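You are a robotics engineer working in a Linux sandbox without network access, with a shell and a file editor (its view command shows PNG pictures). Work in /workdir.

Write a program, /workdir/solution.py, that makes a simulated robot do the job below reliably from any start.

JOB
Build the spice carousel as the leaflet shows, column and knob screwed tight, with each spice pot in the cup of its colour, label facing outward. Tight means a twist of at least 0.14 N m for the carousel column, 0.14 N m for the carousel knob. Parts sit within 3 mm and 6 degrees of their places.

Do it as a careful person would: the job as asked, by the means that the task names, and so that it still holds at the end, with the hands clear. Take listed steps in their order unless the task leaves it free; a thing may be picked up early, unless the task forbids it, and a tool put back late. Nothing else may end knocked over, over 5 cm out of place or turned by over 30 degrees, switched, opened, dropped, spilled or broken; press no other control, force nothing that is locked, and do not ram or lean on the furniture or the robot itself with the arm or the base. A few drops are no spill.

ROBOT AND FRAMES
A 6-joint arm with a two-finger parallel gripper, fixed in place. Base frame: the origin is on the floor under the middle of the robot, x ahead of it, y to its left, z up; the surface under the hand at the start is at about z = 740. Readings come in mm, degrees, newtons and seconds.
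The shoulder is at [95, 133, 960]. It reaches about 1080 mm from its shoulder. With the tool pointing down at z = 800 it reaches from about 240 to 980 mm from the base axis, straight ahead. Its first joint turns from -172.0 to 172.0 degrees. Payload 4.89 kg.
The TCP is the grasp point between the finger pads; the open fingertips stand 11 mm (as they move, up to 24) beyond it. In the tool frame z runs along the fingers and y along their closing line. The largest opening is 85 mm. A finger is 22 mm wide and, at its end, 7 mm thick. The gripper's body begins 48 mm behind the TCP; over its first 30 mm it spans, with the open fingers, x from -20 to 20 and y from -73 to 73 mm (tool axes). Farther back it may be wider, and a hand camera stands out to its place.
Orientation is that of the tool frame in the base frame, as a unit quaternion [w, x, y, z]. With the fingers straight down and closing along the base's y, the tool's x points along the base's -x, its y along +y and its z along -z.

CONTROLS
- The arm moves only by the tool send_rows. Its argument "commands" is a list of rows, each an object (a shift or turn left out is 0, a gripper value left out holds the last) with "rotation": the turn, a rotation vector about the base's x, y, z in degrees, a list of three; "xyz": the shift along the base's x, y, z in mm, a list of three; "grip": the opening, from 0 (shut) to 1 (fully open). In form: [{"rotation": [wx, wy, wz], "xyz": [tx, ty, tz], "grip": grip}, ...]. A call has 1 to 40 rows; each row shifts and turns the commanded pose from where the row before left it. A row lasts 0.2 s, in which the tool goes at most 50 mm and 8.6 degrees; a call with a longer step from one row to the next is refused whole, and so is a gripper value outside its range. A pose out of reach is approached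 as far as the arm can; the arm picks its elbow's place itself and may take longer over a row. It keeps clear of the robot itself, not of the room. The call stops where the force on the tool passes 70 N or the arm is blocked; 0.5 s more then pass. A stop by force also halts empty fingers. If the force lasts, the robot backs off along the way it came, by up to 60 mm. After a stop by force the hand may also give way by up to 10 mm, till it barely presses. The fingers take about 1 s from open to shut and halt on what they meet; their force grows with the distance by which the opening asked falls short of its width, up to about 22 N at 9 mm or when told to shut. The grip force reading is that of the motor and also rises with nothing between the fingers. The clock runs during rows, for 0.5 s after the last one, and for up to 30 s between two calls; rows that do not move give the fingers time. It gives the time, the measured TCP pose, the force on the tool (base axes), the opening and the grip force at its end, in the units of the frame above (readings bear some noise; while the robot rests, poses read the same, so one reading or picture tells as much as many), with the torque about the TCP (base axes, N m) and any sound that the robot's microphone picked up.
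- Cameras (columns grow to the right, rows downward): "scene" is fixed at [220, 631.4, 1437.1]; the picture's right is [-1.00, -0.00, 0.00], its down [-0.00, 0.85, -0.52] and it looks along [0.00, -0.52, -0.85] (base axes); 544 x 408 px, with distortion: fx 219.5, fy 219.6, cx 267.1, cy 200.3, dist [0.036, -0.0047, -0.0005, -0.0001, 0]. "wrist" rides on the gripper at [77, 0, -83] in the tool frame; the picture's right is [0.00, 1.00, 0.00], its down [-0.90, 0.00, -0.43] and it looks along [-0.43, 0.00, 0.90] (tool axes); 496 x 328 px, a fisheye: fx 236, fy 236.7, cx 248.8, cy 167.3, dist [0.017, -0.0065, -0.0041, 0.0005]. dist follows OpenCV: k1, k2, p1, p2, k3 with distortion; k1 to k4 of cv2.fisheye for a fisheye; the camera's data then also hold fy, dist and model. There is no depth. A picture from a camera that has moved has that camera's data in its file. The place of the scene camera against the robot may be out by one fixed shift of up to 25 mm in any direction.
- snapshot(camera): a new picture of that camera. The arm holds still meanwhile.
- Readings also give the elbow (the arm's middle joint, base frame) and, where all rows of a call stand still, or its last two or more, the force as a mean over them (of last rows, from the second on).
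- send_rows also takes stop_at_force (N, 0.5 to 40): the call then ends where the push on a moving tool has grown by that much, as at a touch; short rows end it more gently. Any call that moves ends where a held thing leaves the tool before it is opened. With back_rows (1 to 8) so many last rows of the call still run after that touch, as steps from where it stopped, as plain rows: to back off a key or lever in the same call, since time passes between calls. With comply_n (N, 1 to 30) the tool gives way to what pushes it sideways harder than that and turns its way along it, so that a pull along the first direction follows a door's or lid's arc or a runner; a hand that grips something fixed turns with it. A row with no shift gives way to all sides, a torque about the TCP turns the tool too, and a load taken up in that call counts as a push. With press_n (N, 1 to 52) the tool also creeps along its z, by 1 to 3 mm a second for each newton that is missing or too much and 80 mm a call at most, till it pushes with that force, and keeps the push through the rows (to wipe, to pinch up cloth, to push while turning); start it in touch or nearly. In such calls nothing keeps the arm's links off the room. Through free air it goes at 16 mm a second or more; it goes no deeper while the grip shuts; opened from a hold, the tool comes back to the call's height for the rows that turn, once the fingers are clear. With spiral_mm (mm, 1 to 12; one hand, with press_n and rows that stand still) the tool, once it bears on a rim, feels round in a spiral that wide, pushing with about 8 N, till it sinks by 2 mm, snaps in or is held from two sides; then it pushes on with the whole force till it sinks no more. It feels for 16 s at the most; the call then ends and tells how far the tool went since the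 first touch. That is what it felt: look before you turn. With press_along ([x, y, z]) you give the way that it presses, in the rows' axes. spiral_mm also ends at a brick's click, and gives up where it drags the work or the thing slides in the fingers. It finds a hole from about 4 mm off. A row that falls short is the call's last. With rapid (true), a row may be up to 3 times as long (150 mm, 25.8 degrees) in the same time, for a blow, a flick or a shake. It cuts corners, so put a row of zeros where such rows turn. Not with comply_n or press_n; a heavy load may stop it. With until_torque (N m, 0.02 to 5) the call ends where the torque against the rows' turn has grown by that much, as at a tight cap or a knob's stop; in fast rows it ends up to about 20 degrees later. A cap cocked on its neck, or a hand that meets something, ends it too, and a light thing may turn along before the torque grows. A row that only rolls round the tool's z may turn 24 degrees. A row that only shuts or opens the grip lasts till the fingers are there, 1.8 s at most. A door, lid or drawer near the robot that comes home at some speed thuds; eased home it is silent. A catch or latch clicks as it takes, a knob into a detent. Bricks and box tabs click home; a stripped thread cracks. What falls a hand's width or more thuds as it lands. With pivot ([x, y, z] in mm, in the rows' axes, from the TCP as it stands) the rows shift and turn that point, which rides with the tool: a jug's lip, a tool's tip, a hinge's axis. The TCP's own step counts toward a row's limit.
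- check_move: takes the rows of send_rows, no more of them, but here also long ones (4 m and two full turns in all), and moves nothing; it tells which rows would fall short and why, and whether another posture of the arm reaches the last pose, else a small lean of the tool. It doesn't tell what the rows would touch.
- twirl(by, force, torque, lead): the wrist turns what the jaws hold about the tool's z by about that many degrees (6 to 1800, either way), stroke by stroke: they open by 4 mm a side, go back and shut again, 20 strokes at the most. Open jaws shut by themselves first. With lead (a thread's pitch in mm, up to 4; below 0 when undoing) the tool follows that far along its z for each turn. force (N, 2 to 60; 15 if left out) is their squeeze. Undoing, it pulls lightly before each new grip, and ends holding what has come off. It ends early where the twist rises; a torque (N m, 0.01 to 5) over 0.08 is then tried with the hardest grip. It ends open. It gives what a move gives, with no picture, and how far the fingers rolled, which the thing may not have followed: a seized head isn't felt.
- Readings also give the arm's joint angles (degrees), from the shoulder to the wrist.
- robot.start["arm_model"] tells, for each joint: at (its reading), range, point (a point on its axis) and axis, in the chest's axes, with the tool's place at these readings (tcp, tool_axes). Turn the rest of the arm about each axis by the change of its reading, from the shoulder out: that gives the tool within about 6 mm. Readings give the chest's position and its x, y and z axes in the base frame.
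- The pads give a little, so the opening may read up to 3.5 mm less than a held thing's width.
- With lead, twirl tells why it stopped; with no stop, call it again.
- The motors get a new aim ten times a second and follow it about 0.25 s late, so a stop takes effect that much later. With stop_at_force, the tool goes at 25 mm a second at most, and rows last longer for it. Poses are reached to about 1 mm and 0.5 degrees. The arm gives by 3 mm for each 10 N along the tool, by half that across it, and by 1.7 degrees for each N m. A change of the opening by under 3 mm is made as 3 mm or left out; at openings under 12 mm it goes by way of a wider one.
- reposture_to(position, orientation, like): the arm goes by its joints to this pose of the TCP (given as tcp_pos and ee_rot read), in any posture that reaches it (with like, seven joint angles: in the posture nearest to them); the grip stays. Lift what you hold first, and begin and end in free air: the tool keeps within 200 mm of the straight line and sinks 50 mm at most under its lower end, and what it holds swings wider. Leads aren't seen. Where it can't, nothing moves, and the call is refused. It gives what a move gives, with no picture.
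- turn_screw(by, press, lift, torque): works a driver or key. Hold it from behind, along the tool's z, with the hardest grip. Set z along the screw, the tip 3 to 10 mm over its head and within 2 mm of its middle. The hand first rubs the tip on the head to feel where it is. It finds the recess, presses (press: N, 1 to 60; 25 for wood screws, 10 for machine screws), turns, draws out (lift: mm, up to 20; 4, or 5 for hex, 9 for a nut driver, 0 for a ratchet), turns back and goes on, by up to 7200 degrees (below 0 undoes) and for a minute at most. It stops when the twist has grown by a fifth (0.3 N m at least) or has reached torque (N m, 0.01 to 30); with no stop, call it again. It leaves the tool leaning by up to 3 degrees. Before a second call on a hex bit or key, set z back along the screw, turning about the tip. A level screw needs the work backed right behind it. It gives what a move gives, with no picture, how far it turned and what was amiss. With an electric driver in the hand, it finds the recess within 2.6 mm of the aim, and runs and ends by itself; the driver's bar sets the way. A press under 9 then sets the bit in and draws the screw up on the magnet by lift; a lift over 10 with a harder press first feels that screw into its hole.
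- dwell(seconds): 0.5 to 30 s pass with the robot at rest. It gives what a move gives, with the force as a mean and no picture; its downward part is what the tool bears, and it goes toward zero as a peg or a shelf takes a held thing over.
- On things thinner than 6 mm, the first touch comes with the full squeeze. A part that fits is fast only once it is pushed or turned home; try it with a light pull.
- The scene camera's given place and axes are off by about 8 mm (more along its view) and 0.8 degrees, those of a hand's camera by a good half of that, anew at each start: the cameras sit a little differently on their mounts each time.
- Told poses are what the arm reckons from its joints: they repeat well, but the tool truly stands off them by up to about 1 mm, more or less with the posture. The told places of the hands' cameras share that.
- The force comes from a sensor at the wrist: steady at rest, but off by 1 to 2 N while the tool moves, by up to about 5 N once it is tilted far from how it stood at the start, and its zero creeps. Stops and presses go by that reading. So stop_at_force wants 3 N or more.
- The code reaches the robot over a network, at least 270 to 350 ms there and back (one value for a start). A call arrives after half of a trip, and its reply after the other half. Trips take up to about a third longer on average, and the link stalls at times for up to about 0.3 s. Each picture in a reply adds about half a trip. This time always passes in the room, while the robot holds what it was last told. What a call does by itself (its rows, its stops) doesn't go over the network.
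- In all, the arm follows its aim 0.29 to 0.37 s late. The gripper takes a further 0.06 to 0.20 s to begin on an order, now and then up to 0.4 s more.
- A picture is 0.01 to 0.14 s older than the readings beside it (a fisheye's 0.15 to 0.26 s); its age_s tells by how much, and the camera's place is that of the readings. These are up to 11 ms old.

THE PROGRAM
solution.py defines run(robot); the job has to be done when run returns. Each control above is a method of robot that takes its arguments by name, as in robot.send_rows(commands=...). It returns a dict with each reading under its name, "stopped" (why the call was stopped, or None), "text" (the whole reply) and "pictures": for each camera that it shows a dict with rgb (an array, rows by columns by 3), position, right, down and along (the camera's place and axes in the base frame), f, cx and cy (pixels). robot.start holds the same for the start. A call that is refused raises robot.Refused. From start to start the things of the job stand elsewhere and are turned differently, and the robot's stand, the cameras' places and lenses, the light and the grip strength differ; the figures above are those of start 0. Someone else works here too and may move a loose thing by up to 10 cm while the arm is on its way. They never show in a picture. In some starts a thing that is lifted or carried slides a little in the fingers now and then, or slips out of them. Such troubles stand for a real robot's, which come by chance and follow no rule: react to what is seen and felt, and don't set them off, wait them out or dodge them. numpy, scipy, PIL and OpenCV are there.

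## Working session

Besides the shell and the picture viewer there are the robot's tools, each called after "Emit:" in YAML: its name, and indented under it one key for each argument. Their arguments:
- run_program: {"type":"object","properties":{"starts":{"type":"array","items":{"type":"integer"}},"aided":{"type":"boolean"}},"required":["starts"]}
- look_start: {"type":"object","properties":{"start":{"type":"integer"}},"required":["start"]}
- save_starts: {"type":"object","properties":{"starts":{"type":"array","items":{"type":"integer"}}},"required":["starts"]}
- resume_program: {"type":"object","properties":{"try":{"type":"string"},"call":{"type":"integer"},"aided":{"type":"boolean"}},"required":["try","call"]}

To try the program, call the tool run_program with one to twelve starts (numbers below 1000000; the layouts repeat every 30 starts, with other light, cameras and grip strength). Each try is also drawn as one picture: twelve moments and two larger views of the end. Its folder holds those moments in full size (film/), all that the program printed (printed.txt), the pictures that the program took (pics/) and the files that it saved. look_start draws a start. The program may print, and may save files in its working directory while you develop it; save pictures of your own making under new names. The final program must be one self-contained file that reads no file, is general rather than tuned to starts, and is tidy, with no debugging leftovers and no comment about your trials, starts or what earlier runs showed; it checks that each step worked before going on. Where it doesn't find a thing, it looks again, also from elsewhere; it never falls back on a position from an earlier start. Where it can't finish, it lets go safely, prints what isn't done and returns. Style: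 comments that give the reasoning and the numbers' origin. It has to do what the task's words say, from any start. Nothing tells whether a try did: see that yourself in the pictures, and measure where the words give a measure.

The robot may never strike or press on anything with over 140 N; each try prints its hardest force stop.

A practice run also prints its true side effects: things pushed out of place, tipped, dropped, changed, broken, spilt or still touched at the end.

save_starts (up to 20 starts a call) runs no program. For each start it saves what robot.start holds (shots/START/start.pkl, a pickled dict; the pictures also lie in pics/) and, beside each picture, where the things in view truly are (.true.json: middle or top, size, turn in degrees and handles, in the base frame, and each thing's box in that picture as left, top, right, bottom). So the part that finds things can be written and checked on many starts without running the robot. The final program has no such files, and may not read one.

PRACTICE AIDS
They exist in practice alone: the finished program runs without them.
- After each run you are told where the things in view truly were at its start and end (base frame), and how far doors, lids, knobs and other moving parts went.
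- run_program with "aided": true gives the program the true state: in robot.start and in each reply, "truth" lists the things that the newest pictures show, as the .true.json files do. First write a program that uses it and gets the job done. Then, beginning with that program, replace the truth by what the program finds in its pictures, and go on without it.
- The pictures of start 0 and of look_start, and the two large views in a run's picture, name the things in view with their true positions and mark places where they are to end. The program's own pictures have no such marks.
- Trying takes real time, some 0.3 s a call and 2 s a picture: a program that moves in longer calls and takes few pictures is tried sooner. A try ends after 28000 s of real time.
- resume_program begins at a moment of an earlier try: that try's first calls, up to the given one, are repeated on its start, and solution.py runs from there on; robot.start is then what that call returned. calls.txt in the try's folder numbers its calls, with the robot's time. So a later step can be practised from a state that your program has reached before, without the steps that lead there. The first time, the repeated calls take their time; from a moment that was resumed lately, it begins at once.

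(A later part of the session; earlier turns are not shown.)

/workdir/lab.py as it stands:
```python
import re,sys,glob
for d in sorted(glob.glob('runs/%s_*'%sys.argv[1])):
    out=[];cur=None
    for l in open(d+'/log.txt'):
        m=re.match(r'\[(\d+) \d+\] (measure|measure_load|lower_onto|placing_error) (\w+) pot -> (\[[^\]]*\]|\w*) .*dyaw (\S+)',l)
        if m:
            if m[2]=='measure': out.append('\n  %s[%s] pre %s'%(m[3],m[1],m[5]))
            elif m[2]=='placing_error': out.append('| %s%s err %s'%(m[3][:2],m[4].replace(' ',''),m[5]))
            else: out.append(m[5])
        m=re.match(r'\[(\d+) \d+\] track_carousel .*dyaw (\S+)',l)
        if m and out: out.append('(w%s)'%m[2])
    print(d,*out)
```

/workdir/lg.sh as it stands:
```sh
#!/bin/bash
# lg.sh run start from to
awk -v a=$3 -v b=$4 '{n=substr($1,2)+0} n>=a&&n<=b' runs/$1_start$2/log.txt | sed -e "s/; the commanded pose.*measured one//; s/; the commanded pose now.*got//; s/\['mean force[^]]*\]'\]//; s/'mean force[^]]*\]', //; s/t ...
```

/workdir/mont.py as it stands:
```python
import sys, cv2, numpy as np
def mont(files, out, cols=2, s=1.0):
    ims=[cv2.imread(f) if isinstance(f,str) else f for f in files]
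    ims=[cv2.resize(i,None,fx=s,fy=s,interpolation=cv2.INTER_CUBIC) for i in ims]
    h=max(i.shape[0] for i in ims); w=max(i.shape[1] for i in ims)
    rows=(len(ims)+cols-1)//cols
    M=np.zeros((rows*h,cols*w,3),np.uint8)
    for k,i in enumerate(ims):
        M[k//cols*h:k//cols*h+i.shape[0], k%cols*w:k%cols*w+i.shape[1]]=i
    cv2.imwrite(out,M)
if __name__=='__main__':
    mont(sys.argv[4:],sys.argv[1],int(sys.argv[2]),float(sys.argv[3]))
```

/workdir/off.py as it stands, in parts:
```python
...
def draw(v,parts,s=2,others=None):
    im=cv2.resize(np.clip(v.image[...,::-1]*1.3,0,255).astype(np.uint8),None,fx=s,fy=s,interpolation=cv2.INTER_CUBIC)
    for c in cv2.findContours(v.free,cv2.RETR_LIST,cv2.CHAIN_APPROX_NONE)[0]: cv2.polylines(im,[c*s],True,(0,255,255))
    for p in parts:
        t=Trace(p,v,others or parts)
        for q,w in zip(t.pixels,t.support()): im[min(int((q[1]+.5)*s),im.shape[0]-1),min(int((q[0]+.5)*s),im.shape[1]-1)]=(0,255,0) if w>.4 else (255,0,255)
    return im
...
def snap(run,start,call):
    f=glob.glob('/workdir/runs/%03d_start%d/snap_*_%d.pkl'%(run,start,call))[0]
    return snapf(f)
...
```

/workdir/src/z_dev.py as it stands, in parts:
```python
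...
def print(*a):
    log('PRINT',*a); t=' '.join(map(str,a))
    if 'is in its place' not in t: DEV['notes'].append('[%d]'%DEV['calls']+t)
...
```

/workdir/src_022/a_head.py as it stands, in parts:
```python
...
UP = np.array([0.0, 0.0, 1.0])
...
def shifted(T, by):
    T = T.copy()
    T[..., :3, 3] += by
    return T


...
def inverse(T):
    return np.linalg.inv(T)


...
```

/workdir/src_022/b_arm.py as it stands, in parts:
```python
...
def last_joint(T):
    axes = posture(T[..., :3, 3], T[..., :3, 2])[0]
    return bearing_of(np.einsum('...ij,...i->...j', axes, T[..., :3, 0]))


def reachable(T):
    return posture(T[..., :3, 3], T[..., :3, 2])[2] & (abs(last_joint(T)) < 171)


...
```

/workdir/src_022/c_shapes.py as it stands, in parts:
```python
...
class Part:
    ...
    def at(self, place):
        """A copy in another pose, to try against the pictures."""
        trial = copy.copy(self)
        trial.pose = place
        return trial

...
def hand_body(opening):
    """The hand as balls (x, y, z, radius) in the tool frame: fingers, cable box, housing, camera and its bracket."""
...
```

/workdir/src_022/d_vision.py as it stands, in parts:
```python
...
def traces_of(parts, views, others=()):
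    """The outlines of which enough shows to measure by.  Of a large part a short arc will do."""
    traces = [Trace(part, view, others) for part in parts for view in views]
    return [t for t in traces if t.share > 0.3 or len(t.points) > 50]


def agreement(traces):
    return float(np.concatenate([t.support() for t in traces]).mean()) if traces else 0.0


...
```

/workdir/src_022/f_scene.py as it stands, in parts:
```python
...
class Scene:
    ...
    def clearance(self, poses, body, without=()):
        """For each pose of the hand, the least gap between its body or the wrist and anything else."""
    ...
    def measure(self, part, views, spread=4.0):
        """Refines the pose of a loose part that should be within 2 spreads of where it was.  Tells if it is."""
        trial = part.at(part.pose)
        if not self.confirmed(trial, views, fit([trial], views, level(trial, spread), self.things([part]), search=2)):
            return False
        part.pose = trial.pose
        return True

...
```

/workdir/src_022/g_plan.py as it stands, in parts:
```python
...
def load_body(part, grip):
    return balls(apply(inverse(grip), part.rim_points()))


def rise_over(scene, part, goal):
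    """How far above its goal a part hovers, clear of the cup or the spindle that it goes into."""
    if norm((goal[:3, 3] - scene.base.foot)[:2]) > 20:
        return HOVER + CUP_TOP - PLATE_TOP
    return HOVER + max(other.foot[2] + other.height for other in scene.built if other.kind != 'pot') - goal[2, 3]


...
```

```bash
cd /workdir && python3 lab.py 022 | sed -n 1,11p | sed 's/(w[-0-9.]*) *//g' | cut -c1-110; grep -h "PRINT At" runs/022_start64/log.txt | cut -c1-120; ./lg.sh 022 64 255 302 190 | grep -v "settle\|track_car"
```

```text
runs/022_start59 
  teal[51] pre -1.7 
  red[99] pre 0.9 0.9 1.4 1.4 | re[1.01,-2.48] err -0.4 
  green[113] pre 0.2 -5.9 -0.7 4.3 | gr[0.7,0.65] err -1.1 
  yellow[127] pre 0.5 0.8 -2.5 -6.5 | ye[0.71,2.61] err -0.1 
  blue[142] pre -0.4 -0.5 2.1 1.1 | bl[0.77,-0.92] err 0.5 | re[0.66,-3.35] err -1.0 | gr[0.54,2.18] err 0.6 |
  orange[224] pre -0.4 -0.4 -0.5 -0.5 | or[1.33,0.74] err 0.3 
  teal[239] pre -0.2 -5.3 0.7 1.2 1.2 | te[1.15,-0.33] err 0.8 
  purple[256] pre -0.4 -0.4 -0.6 -0.6 | pu[0.82,-0.36] err -0.6 
  pink[270] pre -0.7 -0.6 -0.3 6.7 | pi[0.93,-0.09] err -0.5 | or[1.28,0.33] err -1.1 | te[1.89,-0.05] err 0.6
runs/022_start60 
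[225 848] PRINT At the teal pot: the teal pot does not sit right.
[272 992] PRINT At the pink pot: the arm stopped on its way (stopped in row 27: the held thing left the tool; the comman
[282 1009] PRINT At the pink pot: the pink pot is not where it was.
[292 1026] PRINT At the pink pot: the pink pot is not where it was.
[302 1042] PRINT At the pink pot: the pink pot is not where it was.
[313 1061] PRINT At the pink pot: the pink pot is not where it was.
[324 1079] PRINT At the pink pot: the pink pot is not where it was.
[334 1095] PRINT At the pink pot: the pink pot is not where it was.
[344 1112] PRINT At the pink pot: the pink pot is not where it was.
[255 938] rows 2 [100.8, 564.6, 791.2] F [0.4, -0.4, 0.7] Tz -0.01 w 44 
[256 941] rows 8 [100.8, 564.2, 881.7] F [0.4, -1.3, -0.9] Tz 0 w 44 
[257 941] measure_load purple pot -> true [100, 565, 867] yaw -137 tilt 0 | est-true [0.7, -0.7, 0.2] dyaw -0.2 tilt 0.1 
[258 950] rows 30 [488.9, 306.4, 995] F [0.1, -0.7, -0.4] Tz 0.02 w 44 
[259 950] measure_load purple pot -> true [489, 306, 981] yaw -2 tilt 0 | est-true [-0, 0.3, -0.5] dyaw -0.1 tilt 0.3 
[260 957] rows 10 {'stop_at_force': 4} [489, 305.6, 952.7] F [0.6, -0.5, 0.5] Tz 0 w 44 
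[261 961] rows 17 {'stop_at_force': 4} [489.1, 305.7, 928.5] F [0, -0.7, 1.1] Tz 0.01 w 44 @ 16: TOUCH 
[261 961] lower_onto purple pot -> True true [489, 305, 914] yaw -2 tilt 0 | est-true [-0, 1.3, 66.5] dyaw -0.1 tilt 0.3 
[262 963] rows 2 [489.1, 305.7, 928.6] F [0, -0.7, 0.4] Tz 0.01 w 57.7 
[263 965] rows 6 [488.5, 305.4, 1019] F [0.4, -0.2, 0.1] Tz 0.01 w 57.7 
[264 965] placing_error purple pot -> [0.7, -1.24] true [489, 305, 915] yaw -1 tilt 1 | est-true [0.6, 1.1, -1.3] dyaw -2.4 tilt 0.7 
[264 965] mount purple pot -> true [489, 305, 915] yaw -1 tilt 1 | est-true [0.6, 1.1, -1.3] dyaw -2.4 tilt 0.7 
[264 965] PRINT The purple pot is in its place.
[264 965] plan_grasp pink pot tilt 0 -> hand tilt 0 / 0
[265 970] rows 12 [692.3, -97.6, 881.1] F [0.1, 0.1, 0.1] Tz -0.01 w 57.7 
[266 970] measure pink pot -> True true [692, -98, 777] yaw 43 tilt 0 | est-true [-0.7, 0.4, -0.5] dyaw -0.6 tilt 0 
[267 972] rows 3 [691.2, -96.8, 841.1] F [0, -0.5, 0.1] Tz -0.01 w 57.7 
[268 976] rows 14 {'stop_at_force': 5} [691.3, -97.1, 791.6] F [0.4, -0.9, 0.6] Tz 0.01 w 57.7 
[269 978] rows 2 [691.4, -97, 791.7] F [-0.2, -0.8, 0.4] Tz 0.02 w 44 
[270 981] rows 7 [690.8, -96.8, 881.7] F [0, -0.7, -0.7] Tz 0.01 w 44 
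[271 981] measure_load pink pot -> true [692, -97, 867] yaw 43 tilt 0 | est-true [-0.9, 0, -0.4] dyaw -0.6 tilt 0.5 
[272 992] SLIP pink pot true [666, 171, 763] yaw -67 tilt 91 | est-true [25.1, -268, 103.6] dyaw 109.4 tilt 0.5
[272 992] rows 40 [576.6, 159.7, 1019.5] F [0.5, -1.4, 0] Tz -0.02 w 0 @ 27: the held thing left the tool ['heard: thud']
[272 992] PRINT At the pink pot: the arm stopped on its way (@ 27: the held thing left the tool).
[273 994] rows 2 [576.6, 159.8, 1019.5] F [0.4, -1.5, 0.1] Tz -0.02 w 57.7 
[274 996] rows 5 [576.8, 159.8, 1069.3] F [-0.1, -0.1, 0] Tz 0.01 w 57.7 
[275 1000] rows 11 [492.3, 371.9, 1063.2] F [0.2, -1.8, 0.6] Tz 0.02 w 85.1 
[277 1002] rows 5 [526.6, 208.9, 1030.4] F [0.2, 0, -0.1] Tz 0 w 85.1 
[279 1006] rows 9 [625.9, 109.8, 1029.7] F [0, -0.5, -0.2] Tz 0.01 w 85.1 
[280 1006] measure pink pot -> False true [667, 171, 762] yaw -67 tilt 90 | est-true [-90.6, -11.2, 14.5] dyaw -47.8 tilt 0 
[280 1006] find_upright pink pot -> True true [667, 171, 762] yaw -67 tilt 90 | est-true [-19.4, -8.6, 14.5] dyaw 0.3 tilt 0 
[280 1006] spot pink pot -> True true [667, 171, 762] yaw -67 tilt 90 | est-true [-19.4, -8.6, 14.5] dyaw 0.3 tilt 0 
[280 1006] recover pink pot -> true [667, 171, 762] yaw -67 tilt 90 | est-true [-19.4, -8.6, 14.5] dyaw 0.3 tilt 0 
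[280 1006] plan_grasp pink pot tilt 0 -> hand tilt 0 / 0
[281 1009] rows 5 [647.8, 162.8, 881.2] F [-0.3, -0.5, 0.6] Tz 0.03 w 57.4 
[282 1009] measure pink pot -> False true [667, 171, 762] yaw -67 tilt 90 | est-true [-19.4, -8.6, 14.5] dyaw 0.3 tilt 0 
[282 1009] PRINT At the pink pot: the pink pot is not where it was.
[283 1011] rows 2 [647.7, 162.7, 881.4] F [0, -0.4, 0.6] Tz 0.02 w 57.4 
[284 1014] rows 7 [648.1, 162.7, 971.7] F [0.6, -1.1, 0.1] Tz -0.01 w 57.4 
[285 1016] rows 8 [491.5, 372.1, 1063.2] F [0.3, -1.1, -0.3] Tz -0.01 w 85.1 
[287 1019] rows 6 [598.2, 211.3, 1029.8] F [0, -0.6, 0.1] Tz -0.01 w 85.1 
[289 1023] rows 9 [697.3, 112.1, 1029.1] F [0, -0.7, 0.3] Tz 0 w 85.1 
[290 1023] measure pink pot -> True true [667, 171, 762] yaw -67 tilt 90 | est-true [-15.1, -3.8, 14.5] dyaw -3 tilt 0 
[290 1023] recover -> 
[290 1023] plan_grasp pink pot tilt 0 -> hand tilt 0 / 0
[291 1026] rows 5 [651.9, 166.3, 881] F [0.5, -0.8, 0.7] Tz 0 w 57.4 
[292 1026] measure pink pot -> False true [667, 171, 762] yaw -67 tilt 90 | est-true [-15.1, -3.8, 14.5] dyaw -3 tilt 0 
[292 1026] PRINT At the pink pot: the pink pot is not where it was.
[293 1028] rows 2 [652, 166.2, 881.3] F [0.3, -1, 0.6] Tz 0 w 57.4 
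[294 1030] rows 7 [651.9, 166.3, 971.7] F [0.9, -0.5, -0.4] Tz -0.01 w 57.4 
[295 1033] rows 8 [491.8, 371.1, 1063.2] F [1.1, -1.1, -0.6] Tz 0 w 85.1 
[297 1036] rows 6 [602.6, 216.6, 1029.5] F [0, -0.2, 0.7] Tz 0 w 85.1 
[299 1040] rows 9 [702, 117.4, 1029.3] F [0.4, 0, 0.9] Tz 0 w 85.1 
[300 1040] measure pink pot -> True true [667, 171, 762] yaw -67 tilt 90 | est-true [-15.2, -5, 14.5] dyaw -2.9 tilt 0 
[300 1040] recover -> 
[300 1040] plan_grasp pink pot tilt 0 -> hand tilt 0 / 0
[301 1042] rows 5 [652, 165.8, 881.3] F [0.9, -1, 0.4] Tz 0.02 w 57.4 
[302 1042] measure pink pot -> False true [667, 171, 762] yaw -67 tilt 90 | est-true [-15.2, -5, 14.5] dyaw -2.9 tilt 0 
[302 1042] PRINT At the pink pot: the pink pot is not where it was.
```

```bash
cd /workdir && grep -h "PRINT At\|SLIP\|REGRIP\|MOVED" runs/022_start60/log.txt | cut -c1-150
```

```text
[78 246] MOVED carousel column [421.0, 301.0, 861.0] -20.0 -> [421.0, 301.0, 857.0] 0.0 tilt 0
[79 301] MOVED carousel column [421.0, 301.0, 857.0] 0.0 -> [421.0, 300.0, 856.0] -16.0 tilt 0
[119 392] SLIP yellow pot true [585.0, -77.0, 777.0] yaw -147.0 tilt 0 | est-true [0.0, -1.6, -0.1] dyaw 3.4 tilt 0.0
[119 392] PRINT At the yellow pot: the arm stopped on its way (stopped in row 7: the held thing left the tool; the commanded pose is now the measured 
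[148 455] SLIP blue pot true [691.0, -56.0, 767.0] yaw 31.0 tilt 84 | est-true [32.6, -52.0, 9.9] dyaw -40.6 tilt 0.0
[148 455] PRINT At the blue pot: the arm stopped on its way (stopped in row 7: the held thing left the tool; the commanded pose is now the measured on
[149 457] MOVED salt pot [691.0, -56.0, 767.0] 31.0 -> [694.0, -60.0, 762.0] 35.0 tilt 90
[170 509] REGRIP [0.68, 0.39, 5.12] [-0.01, -10.21, 0.02]
[172 521] REGRIP [-0.47, 0.33, -11.45] [0.03, 31.72, -0.08]
[176 536] MOVED salt pot [661.0, -69.0, 782.0] 154.0 -> [658.0, -40.0, 777.0] 154.0 tilt 0
[178 538] PRINT At the blue pot: the blue pot does not rest where it was put.
[245 795] MOVED carousel knob [421.0, 300.0, 931.0] -81.0 -> [421.0, 300.0, 927.0] -70.0 tilt 0
[246 862] MOVED carousel knob [421.0, 300.0, 927.0] -70.0 -> [421.0, 300.0, 924.0] 110.0 tilt 0
[247 898] MOVED carousel knob [421.0, 300.0, 924.0] 110.0 -> [421.0, 300.0, 923.0] -84.0 tilt 0
[273 963] SLIP teal pot true [297.0, 596.0, 769.0] yaw -15.0 tilt 77 | est-true [-70.2, 36.3, 98.2] dyaw -30.4 tilt 0.0
[273 963] PRINT At the teal pot: the arm stopped on its way (stopped in row 13: the held thing left the tool; the commanded pose is now the measured o
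[274 966] MOVED cumin pot [297.0, 596.0, 769.0] -15.0 -> [296.0, 589.0, 762.0] -4.0 tilt 90
[311 1064] PRINT At the teal pot: there is no clear route.
[332 1106] PRINT At the teal pot: there is no clear route.
[353 1147] PRINT At the teal pot: there is no clear route.
[377 1197] REGRIP [-0.0, -0.0, 0.0] [-0.0, 0.0, -3.6]
[382 1212] PRINT At the teal pot: the teal pot does not sit right.
[402 1276] MOVED five spice pot [354.0, 301.0, 913.0] -90.0 -> [356.0, 300.0, 918.0] -90.0 tilt 3
```

```bash
cd /workdir && ./lg.sh 022 60 160 178 170 | grep -v "settle\|track_car"; echo; ./lg.sh 022 60 290 335 150 | grep -v "settle\|track_car\| rows\|measure [opk]"; echo;  ./lg.sh 022 60 396 408 150 | grep -v "settle\|track_car"
```

```text
[161 486] rows 14 [704.8, -58.9, 907.6] F [0.2, 0.3, -0.3] Tz 0.03 w 84.9 
[162 486] spot blue pot -> True true [694, -60, 762] yaw 35 tilt 90 | est-true [0.6, -0.5, 0.1] dyaw -179.9 tilt 90 
[162 486] measure orange pot -> True true [715, 100, 777] yaw 100 tilt 0 | est-true [0.7, -0.6, -0.1] dyaw 0.7 tilt 0 
[162 486] measure pink pot -> True true [633, 172, 777] yaw -158 tilt 0 | est-true [-0.8, -0.1, -0.1] dyaw -1.6 tilt 0 
[162 486] measure second bearing -> True true [736, 3, 744] yaw 130 tilt 0 | est-true [-0.3, -0.9, 0.6] dyaw -40 tilt 0 
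[162 486] recover blue pot -> true [694, -60, 762] yaw 35 tilt 90 | est-true [0.6, -0.5, 0.1] dyaw -179.9 tilt 90 
[162 486] plan_grasp blue pot tilt 90 -> hand tilt 45 / 45
[163 497] rows 34 [652.5, 3, 832.4] F [0, 0.7, -1.1] Tz -0.1 w 56.7 
[164 498] rows 2 [650.4, 2.2, 831.5] F [0.1, 0.7, -1.2] Tz -0.1 w 56.7 
[165 498] measure blue pot -> True true [694, -60, 762] yaw 35 tilt 90 | est-true [1.9, -2.7, 0.1] dyaw 178.9 tilt 90 
[166 500] rows 3 [667, -19.3, 806.8] F [0.2, 1.6, -1] Tz -0.16 w 56.7 
[167 504] rows 16 {'stop_at_force': 5} [689.6, -52.1, 768.2] F [0, 1.2, -0.9] Tz -0.13 w 56.7 
[168 507] rows 2 [689.6, -52.1, 768.4] F [0.3, 1.4, -0.8] Tz -0.16 w 43.5 
[169 509] rows 7 [653.3, 0.3, 831.5] F [0, 0.4, -1.7] Tz -0.07 w 43.5 
[170 509] measure_load blue pot -> true [659, -8, 825] yaw 34 tilt 90 | est-true [-0.8, 0.3, 6.2] dyaw 0.6 tilt 100.2 
[170 509] REGRIP [0.68, 0.39, 5.12] [-0.01, -10.21, 0.02]
[171 521] rows 32 [661.1, -76.9, 866.6] F [1.8, 2.3, -1.2] Tz -0.27 w 43.5 
[172 521] measure_load blue pot -> true [661, -84, 857] yaw 152 tilt 10 | est-true [0.8, -10.9, 2.6] dyaw -152.1 tilt 31.7 
[172 521] REGRIP [-0.47, 0.33, -11.45] [0.03, 31.72, -0.08]
[173 528] rows 6 [660.6, -66.7, 872.8] F [0.4, 1.4, -1.1] Tz -0.08 w 43.5 
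[174 532] rows 16 {'stop_at_force': 5} [660.4, -67.3, 800.4] F [1.1, 1, -1.1] Tz -0.1 w 43.5 
[175 534] rows 10 {'stop_at_force': 4} [660.7, -67.3, 793.6] F [1.1, 1.6, 0.1] Tz -0.08 w 43.5 @ 6: TOUCH 
[176 536] MOVED salt pot [661, -69, 782] 154 -> [658, -40, 777] 154 tilt 0
[176 536] rows 2 [660.7, -67.3, 793.6] F [0.9, 1.5, -0.3] Tz -0.08 w 57.6 
[177 538] rows 6 [660, -31.8, 876] F [0.9, 1.4, -0.5] Tz -0.11 w 57.6 
[178 538] measure blue pot -> False true [658, -40, 777] yaw 154 tilt 0 | est-true [3, -39.2, -0.1] dyaw -154 tilt 0 
[178 538] PRINT At the blue pot: the blue pot does not rest where it was put.

[294 1022] measure_load teal pot -> true [301, 652, 825] yaw -4 tilt 90 | est-true [0.7, 0.7, 0.9] dyaw 94.5 tilt 90 
[296 1032] measure_load teal pot -> true [301, 581, 855] yaw -176 tilt 1 | est-true [1.1, -0.8, 1.1] dyaw -138.9 tilt 0.1 
[302 1044] measure teal pot -> True true [302, 581, 777] yaw -176 tilt 0 | est-true [2, -1.8, -0.1] dyaw -2 tilt 0 
[302 1044] shift teal pot -> true [302, 581, 777] yaw -176 tilt 0 | est-true [2, -1.8, -0.1] dyaw -2 tilt 0 
[304 1049] plan_grasp teal pot tilt 0 -> hand tilt 0 / 0
[306 1054] measure teal pot -> True true [302, 581, 777] yaw -176 tilt 0 | est-true [0.1, -1, -0.1] dyaw -0.8 tilt 0 
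[311 1064] measure_load teal pot -> true [301, 581, 866] yaw -176 tilt 0 | est-true [1, -1.3, 0.5] dyaw -0.7 tilt 0.4 
[311 1064] PRINT At the teal pot: there is no clear route.
[313 1067] measure_load teal pot -> true [301, 581, 858] yaw -179 tilt 0 | est-true [0.1, -1.2, -0.4] dyaw -0.8 tilt 0.1 
[319 1080] measure teal pot -> True true [301, 581, 777] yaw -179 tilt 0 | est-true [0.4, -0.5, -0.1] dyaw -0.4 tilt 0 
[325 1092] measure teal pot -> True true [301, 581, 777] yaw -179 tilt 0 | est-true [0.3, -0.8, -0.1] dyaw -2.4 tilt 0 
[325 1092] recover teal pot -> true [301, 581, 777] yaw -179 tilt 0 | est-true [0.3, -0.8, -0.1] dyaw -2.4 tilt 0 
[325 1092] plan_grasp teal pot tilt 0 -> hand tilt 0 / 0
[327 1096] measure teal pot -> True true [301, 581, 777] yaw -179 tilt 0 | est-true [0.2, -0.7, -0.1] dyaw -0.3 tilt 0 
[332 1106] measure_load teal pot -> true [301, 581, 867] yaw -179 tilt 0 | est-true [-0.1, -0.1, 0.5] dyaw -0.3 tilt 0 
[332 1106] PRINT At the teal pot: there is no clear route.
[334 1109] measure_load teal pot -> true [302, 580, 857] yaw -180 tilt 0 | est-true [-0.2, -0.4, 0.1] dyaw 0.2 tilt 0 

[396 1246] rows 7 [488.1, 301.5, 1020.2] F [0.6, 1, -0.9] Tz -0.05 w 44.1 
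[397 1246] measure_load teal pot -> true [489, 301, 1005] yaw 86 tilt 0 | est-true [-1.5, 0.2, 0.2] dyaw 0.2 tilt 1.7 
[398 1251] rows 2 [487, 299.4, 996.3] F [0.4, 0.1, -0.9] Tz -0.02 w 44.1 
[399 1251] measure_load teal pot -> true [488, 300, 981] yaw 89 tilt 2 | est-true [-1.2, -0.6, 0.3] dyaw 0.5 tilt 0.1 
[400 1255] rows 10 {'stop_at_force': 4} [486.3, 299.7, 954.5] F [-0.1, 0, -0.2] Tz -0.01 w 44.1 
[401 1258] rows 17 {'stop_at_force': 4} [486.3, 299.8, 939.5] F [-1, 0.1, -0.5] Tz -0.04 w 44.1 @ 11: TOUCH 
[402 1276] MOVED five spice pot [354, 301, 913] -90 -> [356, 300, 918] -90 tilt 3
[402 1276] rows 5 {'press_n': 8, 'spiral_mm': 3, } [488.2, 299.6, 928] F [-4.4, 2.1, 7.7] Tz -0.1 w 44.1 ['the tool went since the first touch: [1.6, 
[402 1276] lower_onto teal pot -> True true [489, 300, 913] yaw 90 tilt 3 | est-true [-2.2, -0.6, 68.3] dyaw -0.5 tilt 0.1 
[403 1279] rows 2 [487.9, 299.6, 928.3] F [0, 0.9, -0.2] Tz -0.03 w 57.6 
[404 1281] rows 6 [489.9, 298.8, 1014.5] F [0.3, 0.8, 0] Tz -0.03 w 57.6 
[405 1282] rows 2 [489.1, 299.7, 1018.5] F [-0.2, 0.4, -0.3] Tz -0.03 w 57.6 
[406 1282] placing_error teal pot -> [1.52, 0.57] true [487, 300, 915] yaw 89 tilt 0 | est-true [-1.4, -0.1, -0.2] dyaw 1.2 tilt 0.9 
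[406 1282] mount teal pot -> true [487, 300, 915] yaw 89 tilt 0 | est-true [-1.4, -0.1, -0.2] dyaw 1.2 tilt 0.9 
[406 1282] PRINT The teal pot is in its place.
[406 1282] plan_grasp purple pot tilt 0 -> hand tilt 0 / 0
[407 1289] rows 26 [-29.1, 473.9, 880.7] F [0.4, 0.5, 0.1] Tz -0.02 w 57.6 
[408 1291] rows 2 [-26.8, 475.7, 881.9] F [0.4, 0.6, -0.1] Tz -0.05 w 57.6 
```

```bash
cd /workdir && cat > t.py <<'E'
from off import *
ims=[]
v0=snap(22,60,170)
for c in (170,172):
    v=snap(22,60,c); p=v.load; k=p.at(v.tool@inverse(v0.grip)); ims.append(draw(v,[k],3)[350:950,500:1000]); print(agreement(traces_of([k],[v])))
v=snap(22,60,165); p=v.scene.parts['blue pot']; v.scene.measure(p,[v]); ims.append(draw(v,[p],3)[150:750,500:1000])
cv2.imwrite('o.png',np.hstack(ims))
v=snap(22,60,311); sc=v.scene; p=v.load; j=object.__new__(Job); j.scene=sc
goal=sc.goal(p); hover=shifted(goal@v.grip,UP*rise_over(sc,p,goal)); print(hover[:3,3],last_joint(v.tool),last_joint(hover),reachable(hover))
load=load_body(p,v.grip); body=np.concatenate([hand_body(44),load,load+[0,0,45,0]])
print(sc.clearance(np.array([v.tool,hover]),body,[p]),sc.clearance(np.array([v.tool,hover]),hand_body(44),[p]))
E
python3 t.py
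```

```text
0.7278077383720775
0.7211784295501994
[487.19581661 299.23263918 998.54380197] 111.80622117131567 171.05487008069315 False
[25.          5.14460152] [25. 25.]
```

View /workdir/o.png

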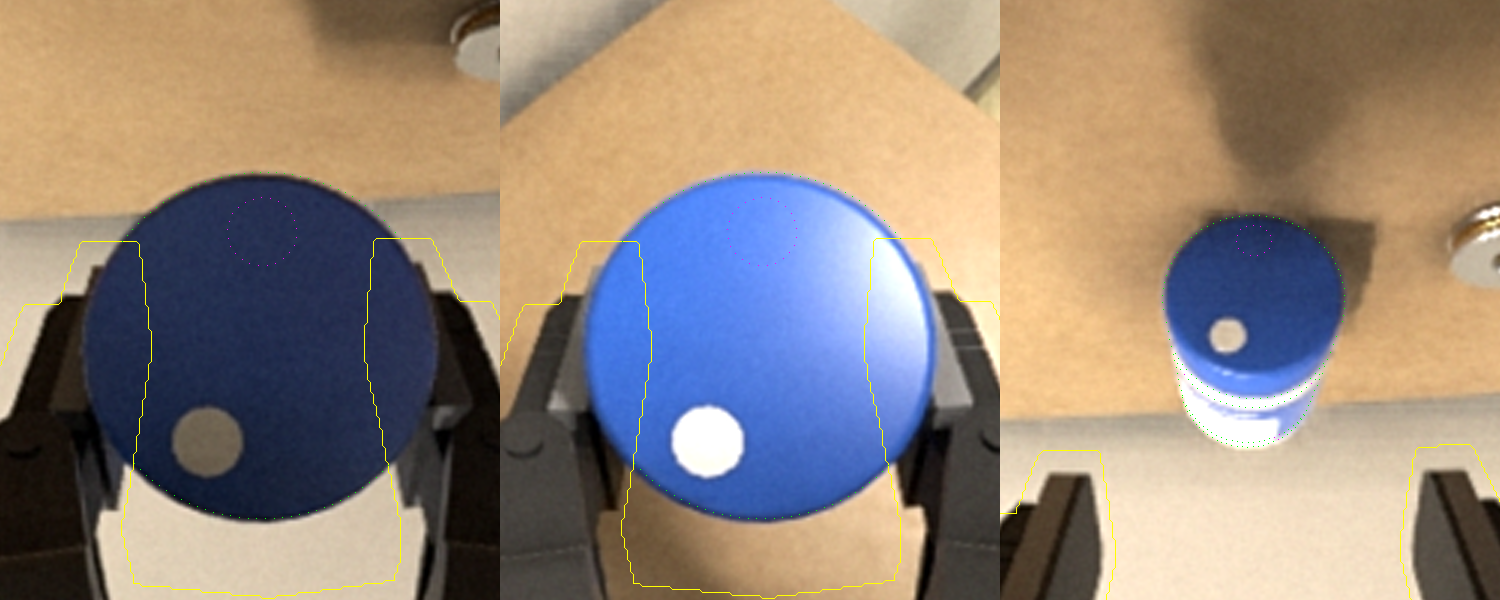

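```bash
cd /workdir && ls && wc -l src/*.py && cat build.py && cat src/a_head.py src/b_arm.py
```

```text
build.py
cal5.npy
cam.py
collect.py
collect_run.py
data16.py
lab.py
labdata.py
lay.py
lg.sh
lib0.py
mont.py
o.png
off.py
pics
runs
shots
snaps.py
solution.py
src
src_016
src_022
start0
t.py
t2.py
v
vis0.py
  100 src/a_head.py
  125 src/b_arm.py
  208 src/c_shapes.py
  255 src/d_vision.py
  105 src/e_finding.py
  331 src/f_scene.py
  135 src/g_plan.py
  506 src/h_job.py
  116 src/z_dev.py
 1881 total
import glob,sys
fs=sorted(glob.glob('/workdir/src/[a-y]_*.py'))+(['/workdir/src/z_dev.py'] if 'dev' in sys.argv else [])
s=''.join(open(f).read() for f in fs)
s=s.replace('%SAB%',sys.argv[2] if len(sys.argv)>2 else '0')
compile(s,'solution.py','exec'); open('/workdir/solution.py','w').write(s); print(len(s.split('\n')),'lines')
"""Builds the spice carousel with one arm and its wrist camera.

The order is the leaflet's: bearing, black wheel, column, lower pots, bearing,
white wheel, knob, upper pots.  Every part is modelled as a few cylinders.  The
one model serves to measure the part (its outline is fitted to the edges in the
pictures) and to keep the hand clear of it.  Each part is looked at just before
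it is taken, again in the hand, and once more in its place.

Units are mm, degrees, newtons and pixels.  A pose is a 4 x 4 matrix.
"""
import copy
import heapq
import itertools
import math
from collections import Counter, namedtuple

import cv2
import numpy as np
from scipy.optimize import linear_sum_assignment
from scipy.spatial.transform import Rotation

UP = np.array([0.0, 0.0, 1.0])


class Trouble(Exception):
    """A step went wrong in a way that another look and another attempt may mend."""


class Unfinished(Exception):
    """The job cannot be brought to its end."""


# ---------------------------------------------------------------- geometry

def norm(v):
    return np.linalg.norm(v, axis=-1)


def unit(v):
    return v / (norm(v)[..., None] + 1e-12)


def wrap(angle):
    return (angle + 180) % 360 - 180


def bearing_of(v):
    """The compass angle of a vector, from the base's x towards its y."""
    return np.degrees(np.arctan2(v[..., 1], v[..., 0]))


def heading(angle):
    a = np.radians(angle)
    return np.stack([np.cos(a), np.sin(a), 0 * a], -1)


def pose(position=(0, 0, 0), turn=(0, 0, 0)):
    T = np.eye(4)
    T[:3, :3] = Rotation.from_rotvec(turn, degrees=True).as_matrix()
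    T[:3, 3] = position
    return T


def spun(angle):
    return pose(turn=(0, 0, angle))


def shifted(T, by):
    T = T.copy()
    T[..., :3, 3] += by
    return T


def backed(T, distance):
    """The hand's pose drawn back along its fingers."""
    return shifted(T, -distance * T[..., :3, 2])


def inverse(T):
    return np.linalg.inv(T)


def apply(T, points):
    return points @ np.swapaxes(T[..., :3, :3], -1, -2) + (T[..., None, :3, 3] if T.ndim > 2 else T[:3, 3])


def turn_between(A, B):
    """The rotation vector about the base's axes that takes pose A to pose B."""
    return Rotation.from_matrix(B[..., :3, :3] @ np.swapaxes(A[..., :3, :3], -1, -2)).as_rotvec(degrees=True)


def tilt_of(T):
    return math.degrees(math.acos(np.clip(T[2, 2], -1, 1)))


def hand_pose(position, yaw, pitch=0):
    """Fingers down, camera on the side opposite to `yaw`; `pitch` leans the fingertips towards `yaw`."""
    return pose(position, (0, 0, yaw)) @ pose(turn=(0, 180 - pitch, 0))


# ---------------------------------------------------------------- the arm

# Link lengths, read from robot.start["arm_model"].
SHOULDER = np.array([60.0, 0.0, 960.0])
UPPER_ARM, FOREARM, SIDE_STEP, WRIST_STEP, TOOL_LENGTH = 425, 392, 134, 100, 242
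FULL_OPENING = 85


def posture(position, tool_z):
    """The arm's shape for a tool position and direction (arrays of them, too).

    Returns the tool's axes with the last joint at zero, three points along the
    wrist, and whether the arm can stand so.
    """
    wrist = position - TOOL_LENGTH * tool_z
    w = wrist - SHOULDER
    radius = norm(w[..., :2])
    first = bearing_of(w) - np.degrees(np.arcsin(np.minimum(SIDE_STEP / radius, 1)))
    side = heading(first + 90)
    back = unit(np.cross(side, tool_z))
    knuckle = wrist + WRIST_STEP * back
    forearm_end = knuckle - SIDE_STEP * side
    span = forearm_end - SHOULDER
    stretch = norm(span)
    bend = (UPPER_ARM ** 2 + stretch ** 2 - FOREARM ** 2) / (2 * UPPER_ARM * stretch)
    second = 90 - np.degrees(np.arcsin(span[..., 2] / stretch) + np.arccos(np.minimum(bend, 1)))
    # check_move reports the robot's own body where the wrist comes within 280 mm of the first
    # axis, and where the upper arm leans back by over 10 to 18 degrees while turned to the left.
    possible = ((stretch < UPPER_ARM + FOREARM - 8) & (radius > 290)
                & (second > np.interp(first, [20, 40, 85], [-28, -15, -8])))
    axes = np.stack([back, np.cross(tool_z, back), tool_z], -1)
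    return axes, np.stack([wrist, knuckle, forearm_end], -2), possible


def last_joint(T):
    axes = posture(T[..., :3, 3], T[..., :3, 2])[0]
    return bearing_of(np.einsum('...ij,...i->...j', axes, T[..., :3, 0]))


def reachable(T):
    return posture(T[..., :3, 3], T[..., :3, 2])[2] & (abs(last_joint(T)) < 171)


def posed(position, tool_z, roll):
    """The pose (or poses) with that position, direction of the fingers and angle of the last joint."""
    T = np.tile(np.eye(4), position.shape[:-1] + (1, 1))
    T[..., :3, 3] = position
    T[..., :3, :3] = posture(position, tool_z)[0] @ Rotation.from_rotvec(roll * UP, degrees=True).as_matrix()
    return T


def between(A, B, step, turn_step=7.0):
    """Poses from A (left out) to B on a straight line.

    The last joint is interpolated rather than the orientation, so the wrist
    never tries the way round that lies beyond its stop.
    """
    rolls = last_joint(A), last_joint(B)
    count = max(1, math.ceil(norm(B[:3, 3] - A[:3, 3]) / step))
    while True:
        s = np.linspace(0, 1, count + 1)[:, None]
        T = posed(A[:3, 3] + s * (B[:3, 3] - A[:3, 3]), unit(A[:3, 2] + s * (B[:3, 2] - A[:3, 2])),
                  rolls[0] + s * (rolls[1] - rolls[0]))
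        largest = norm(turn_between(T[:-1], T[1:])).max()
        if largest <= turn_step:
            return T[1:]
        count = max(count + 1, math.ceil(count * largest / turn_step))


class Arm:
    """Turns poses into rows, and keeps the newest readings."""

    def __init__(self, robot):
        self.robot = robot
        self.note(robot.start)

    def note(self, reading):
        """Takes in a reply.  The next rows start from the pose that it tells."""
        self.reading = reading
        self.pose = pose(reading['tcp_pos'])
        self.pose[:3, :3] = Rotation.from_quat(np.roll(reading['ee_rot'], -1)).as_matrix()
        self.aim = self.pose
        self.width = reading['width']
        return reading

    def send(self, rows, **options):
        return self.note(self.robot.send_rows(commands=rows, **options))

    def follow(self, corners, step=45, opening=None, **options):
        """Goes through the poses in straight lines.  Returns why it stopped short, or None."""
        rows, here = [], self.aim
        for corner in corners:
            for T in between(here, corner, step):
                rows.append({'xyz': (T[:3, 3] - here[:3, 3]).tolist(), 'rotation': turn_between(here, T).tolist()})
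                here = T
            rows.append({})     # a still row keeps the corner sharp and lets the arm settle
        if opening is not None:
            rows[0]['grip'] = opening / FULL_OPENING
        for first in range(0, len(rows), 40):
            reading = self.send(rows[first:first + 40], **options)
            if reading['stopped']:
                return reading['stopped']
            if 'out of reach' in reading['text']:
                return 'out of reach'
        # A move ends some 0.3 mm off at random, while the commanded pose stays true.  So a small
        # miss is mostly noise and only a share of it is booked as an error of the aim.
        miss, twist = self.pose[:3, 3] - here[:3, 3], turn_between(here, self.pose)
        if norm(miss) < 1.5 and norm(twist) < 1:
            self.aim = pose(here[:3, 3] + 0.3 * miss, 0.3 * twist) @ shifted(here, -here[:3, 3])
        return None

    def move(self, corners, **options):
        """A move through free air, which has to arrive."""
        stop = self.follow(corners, **options)
        if not stop and norm(self.pose[:3, 3] - corners[-1][:3, 3]) > 1.2:
            stop = self.follow(corners[-1:], **options)
        if stop:
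            raise Trouble(f'the arm stopped on its way ({stop})')

    def grip(self, opening):
        aim = self.aim
        self.send([{'grip': min(1, opening / FULL_OPENING)}, {}])
        self.aim = aim
```

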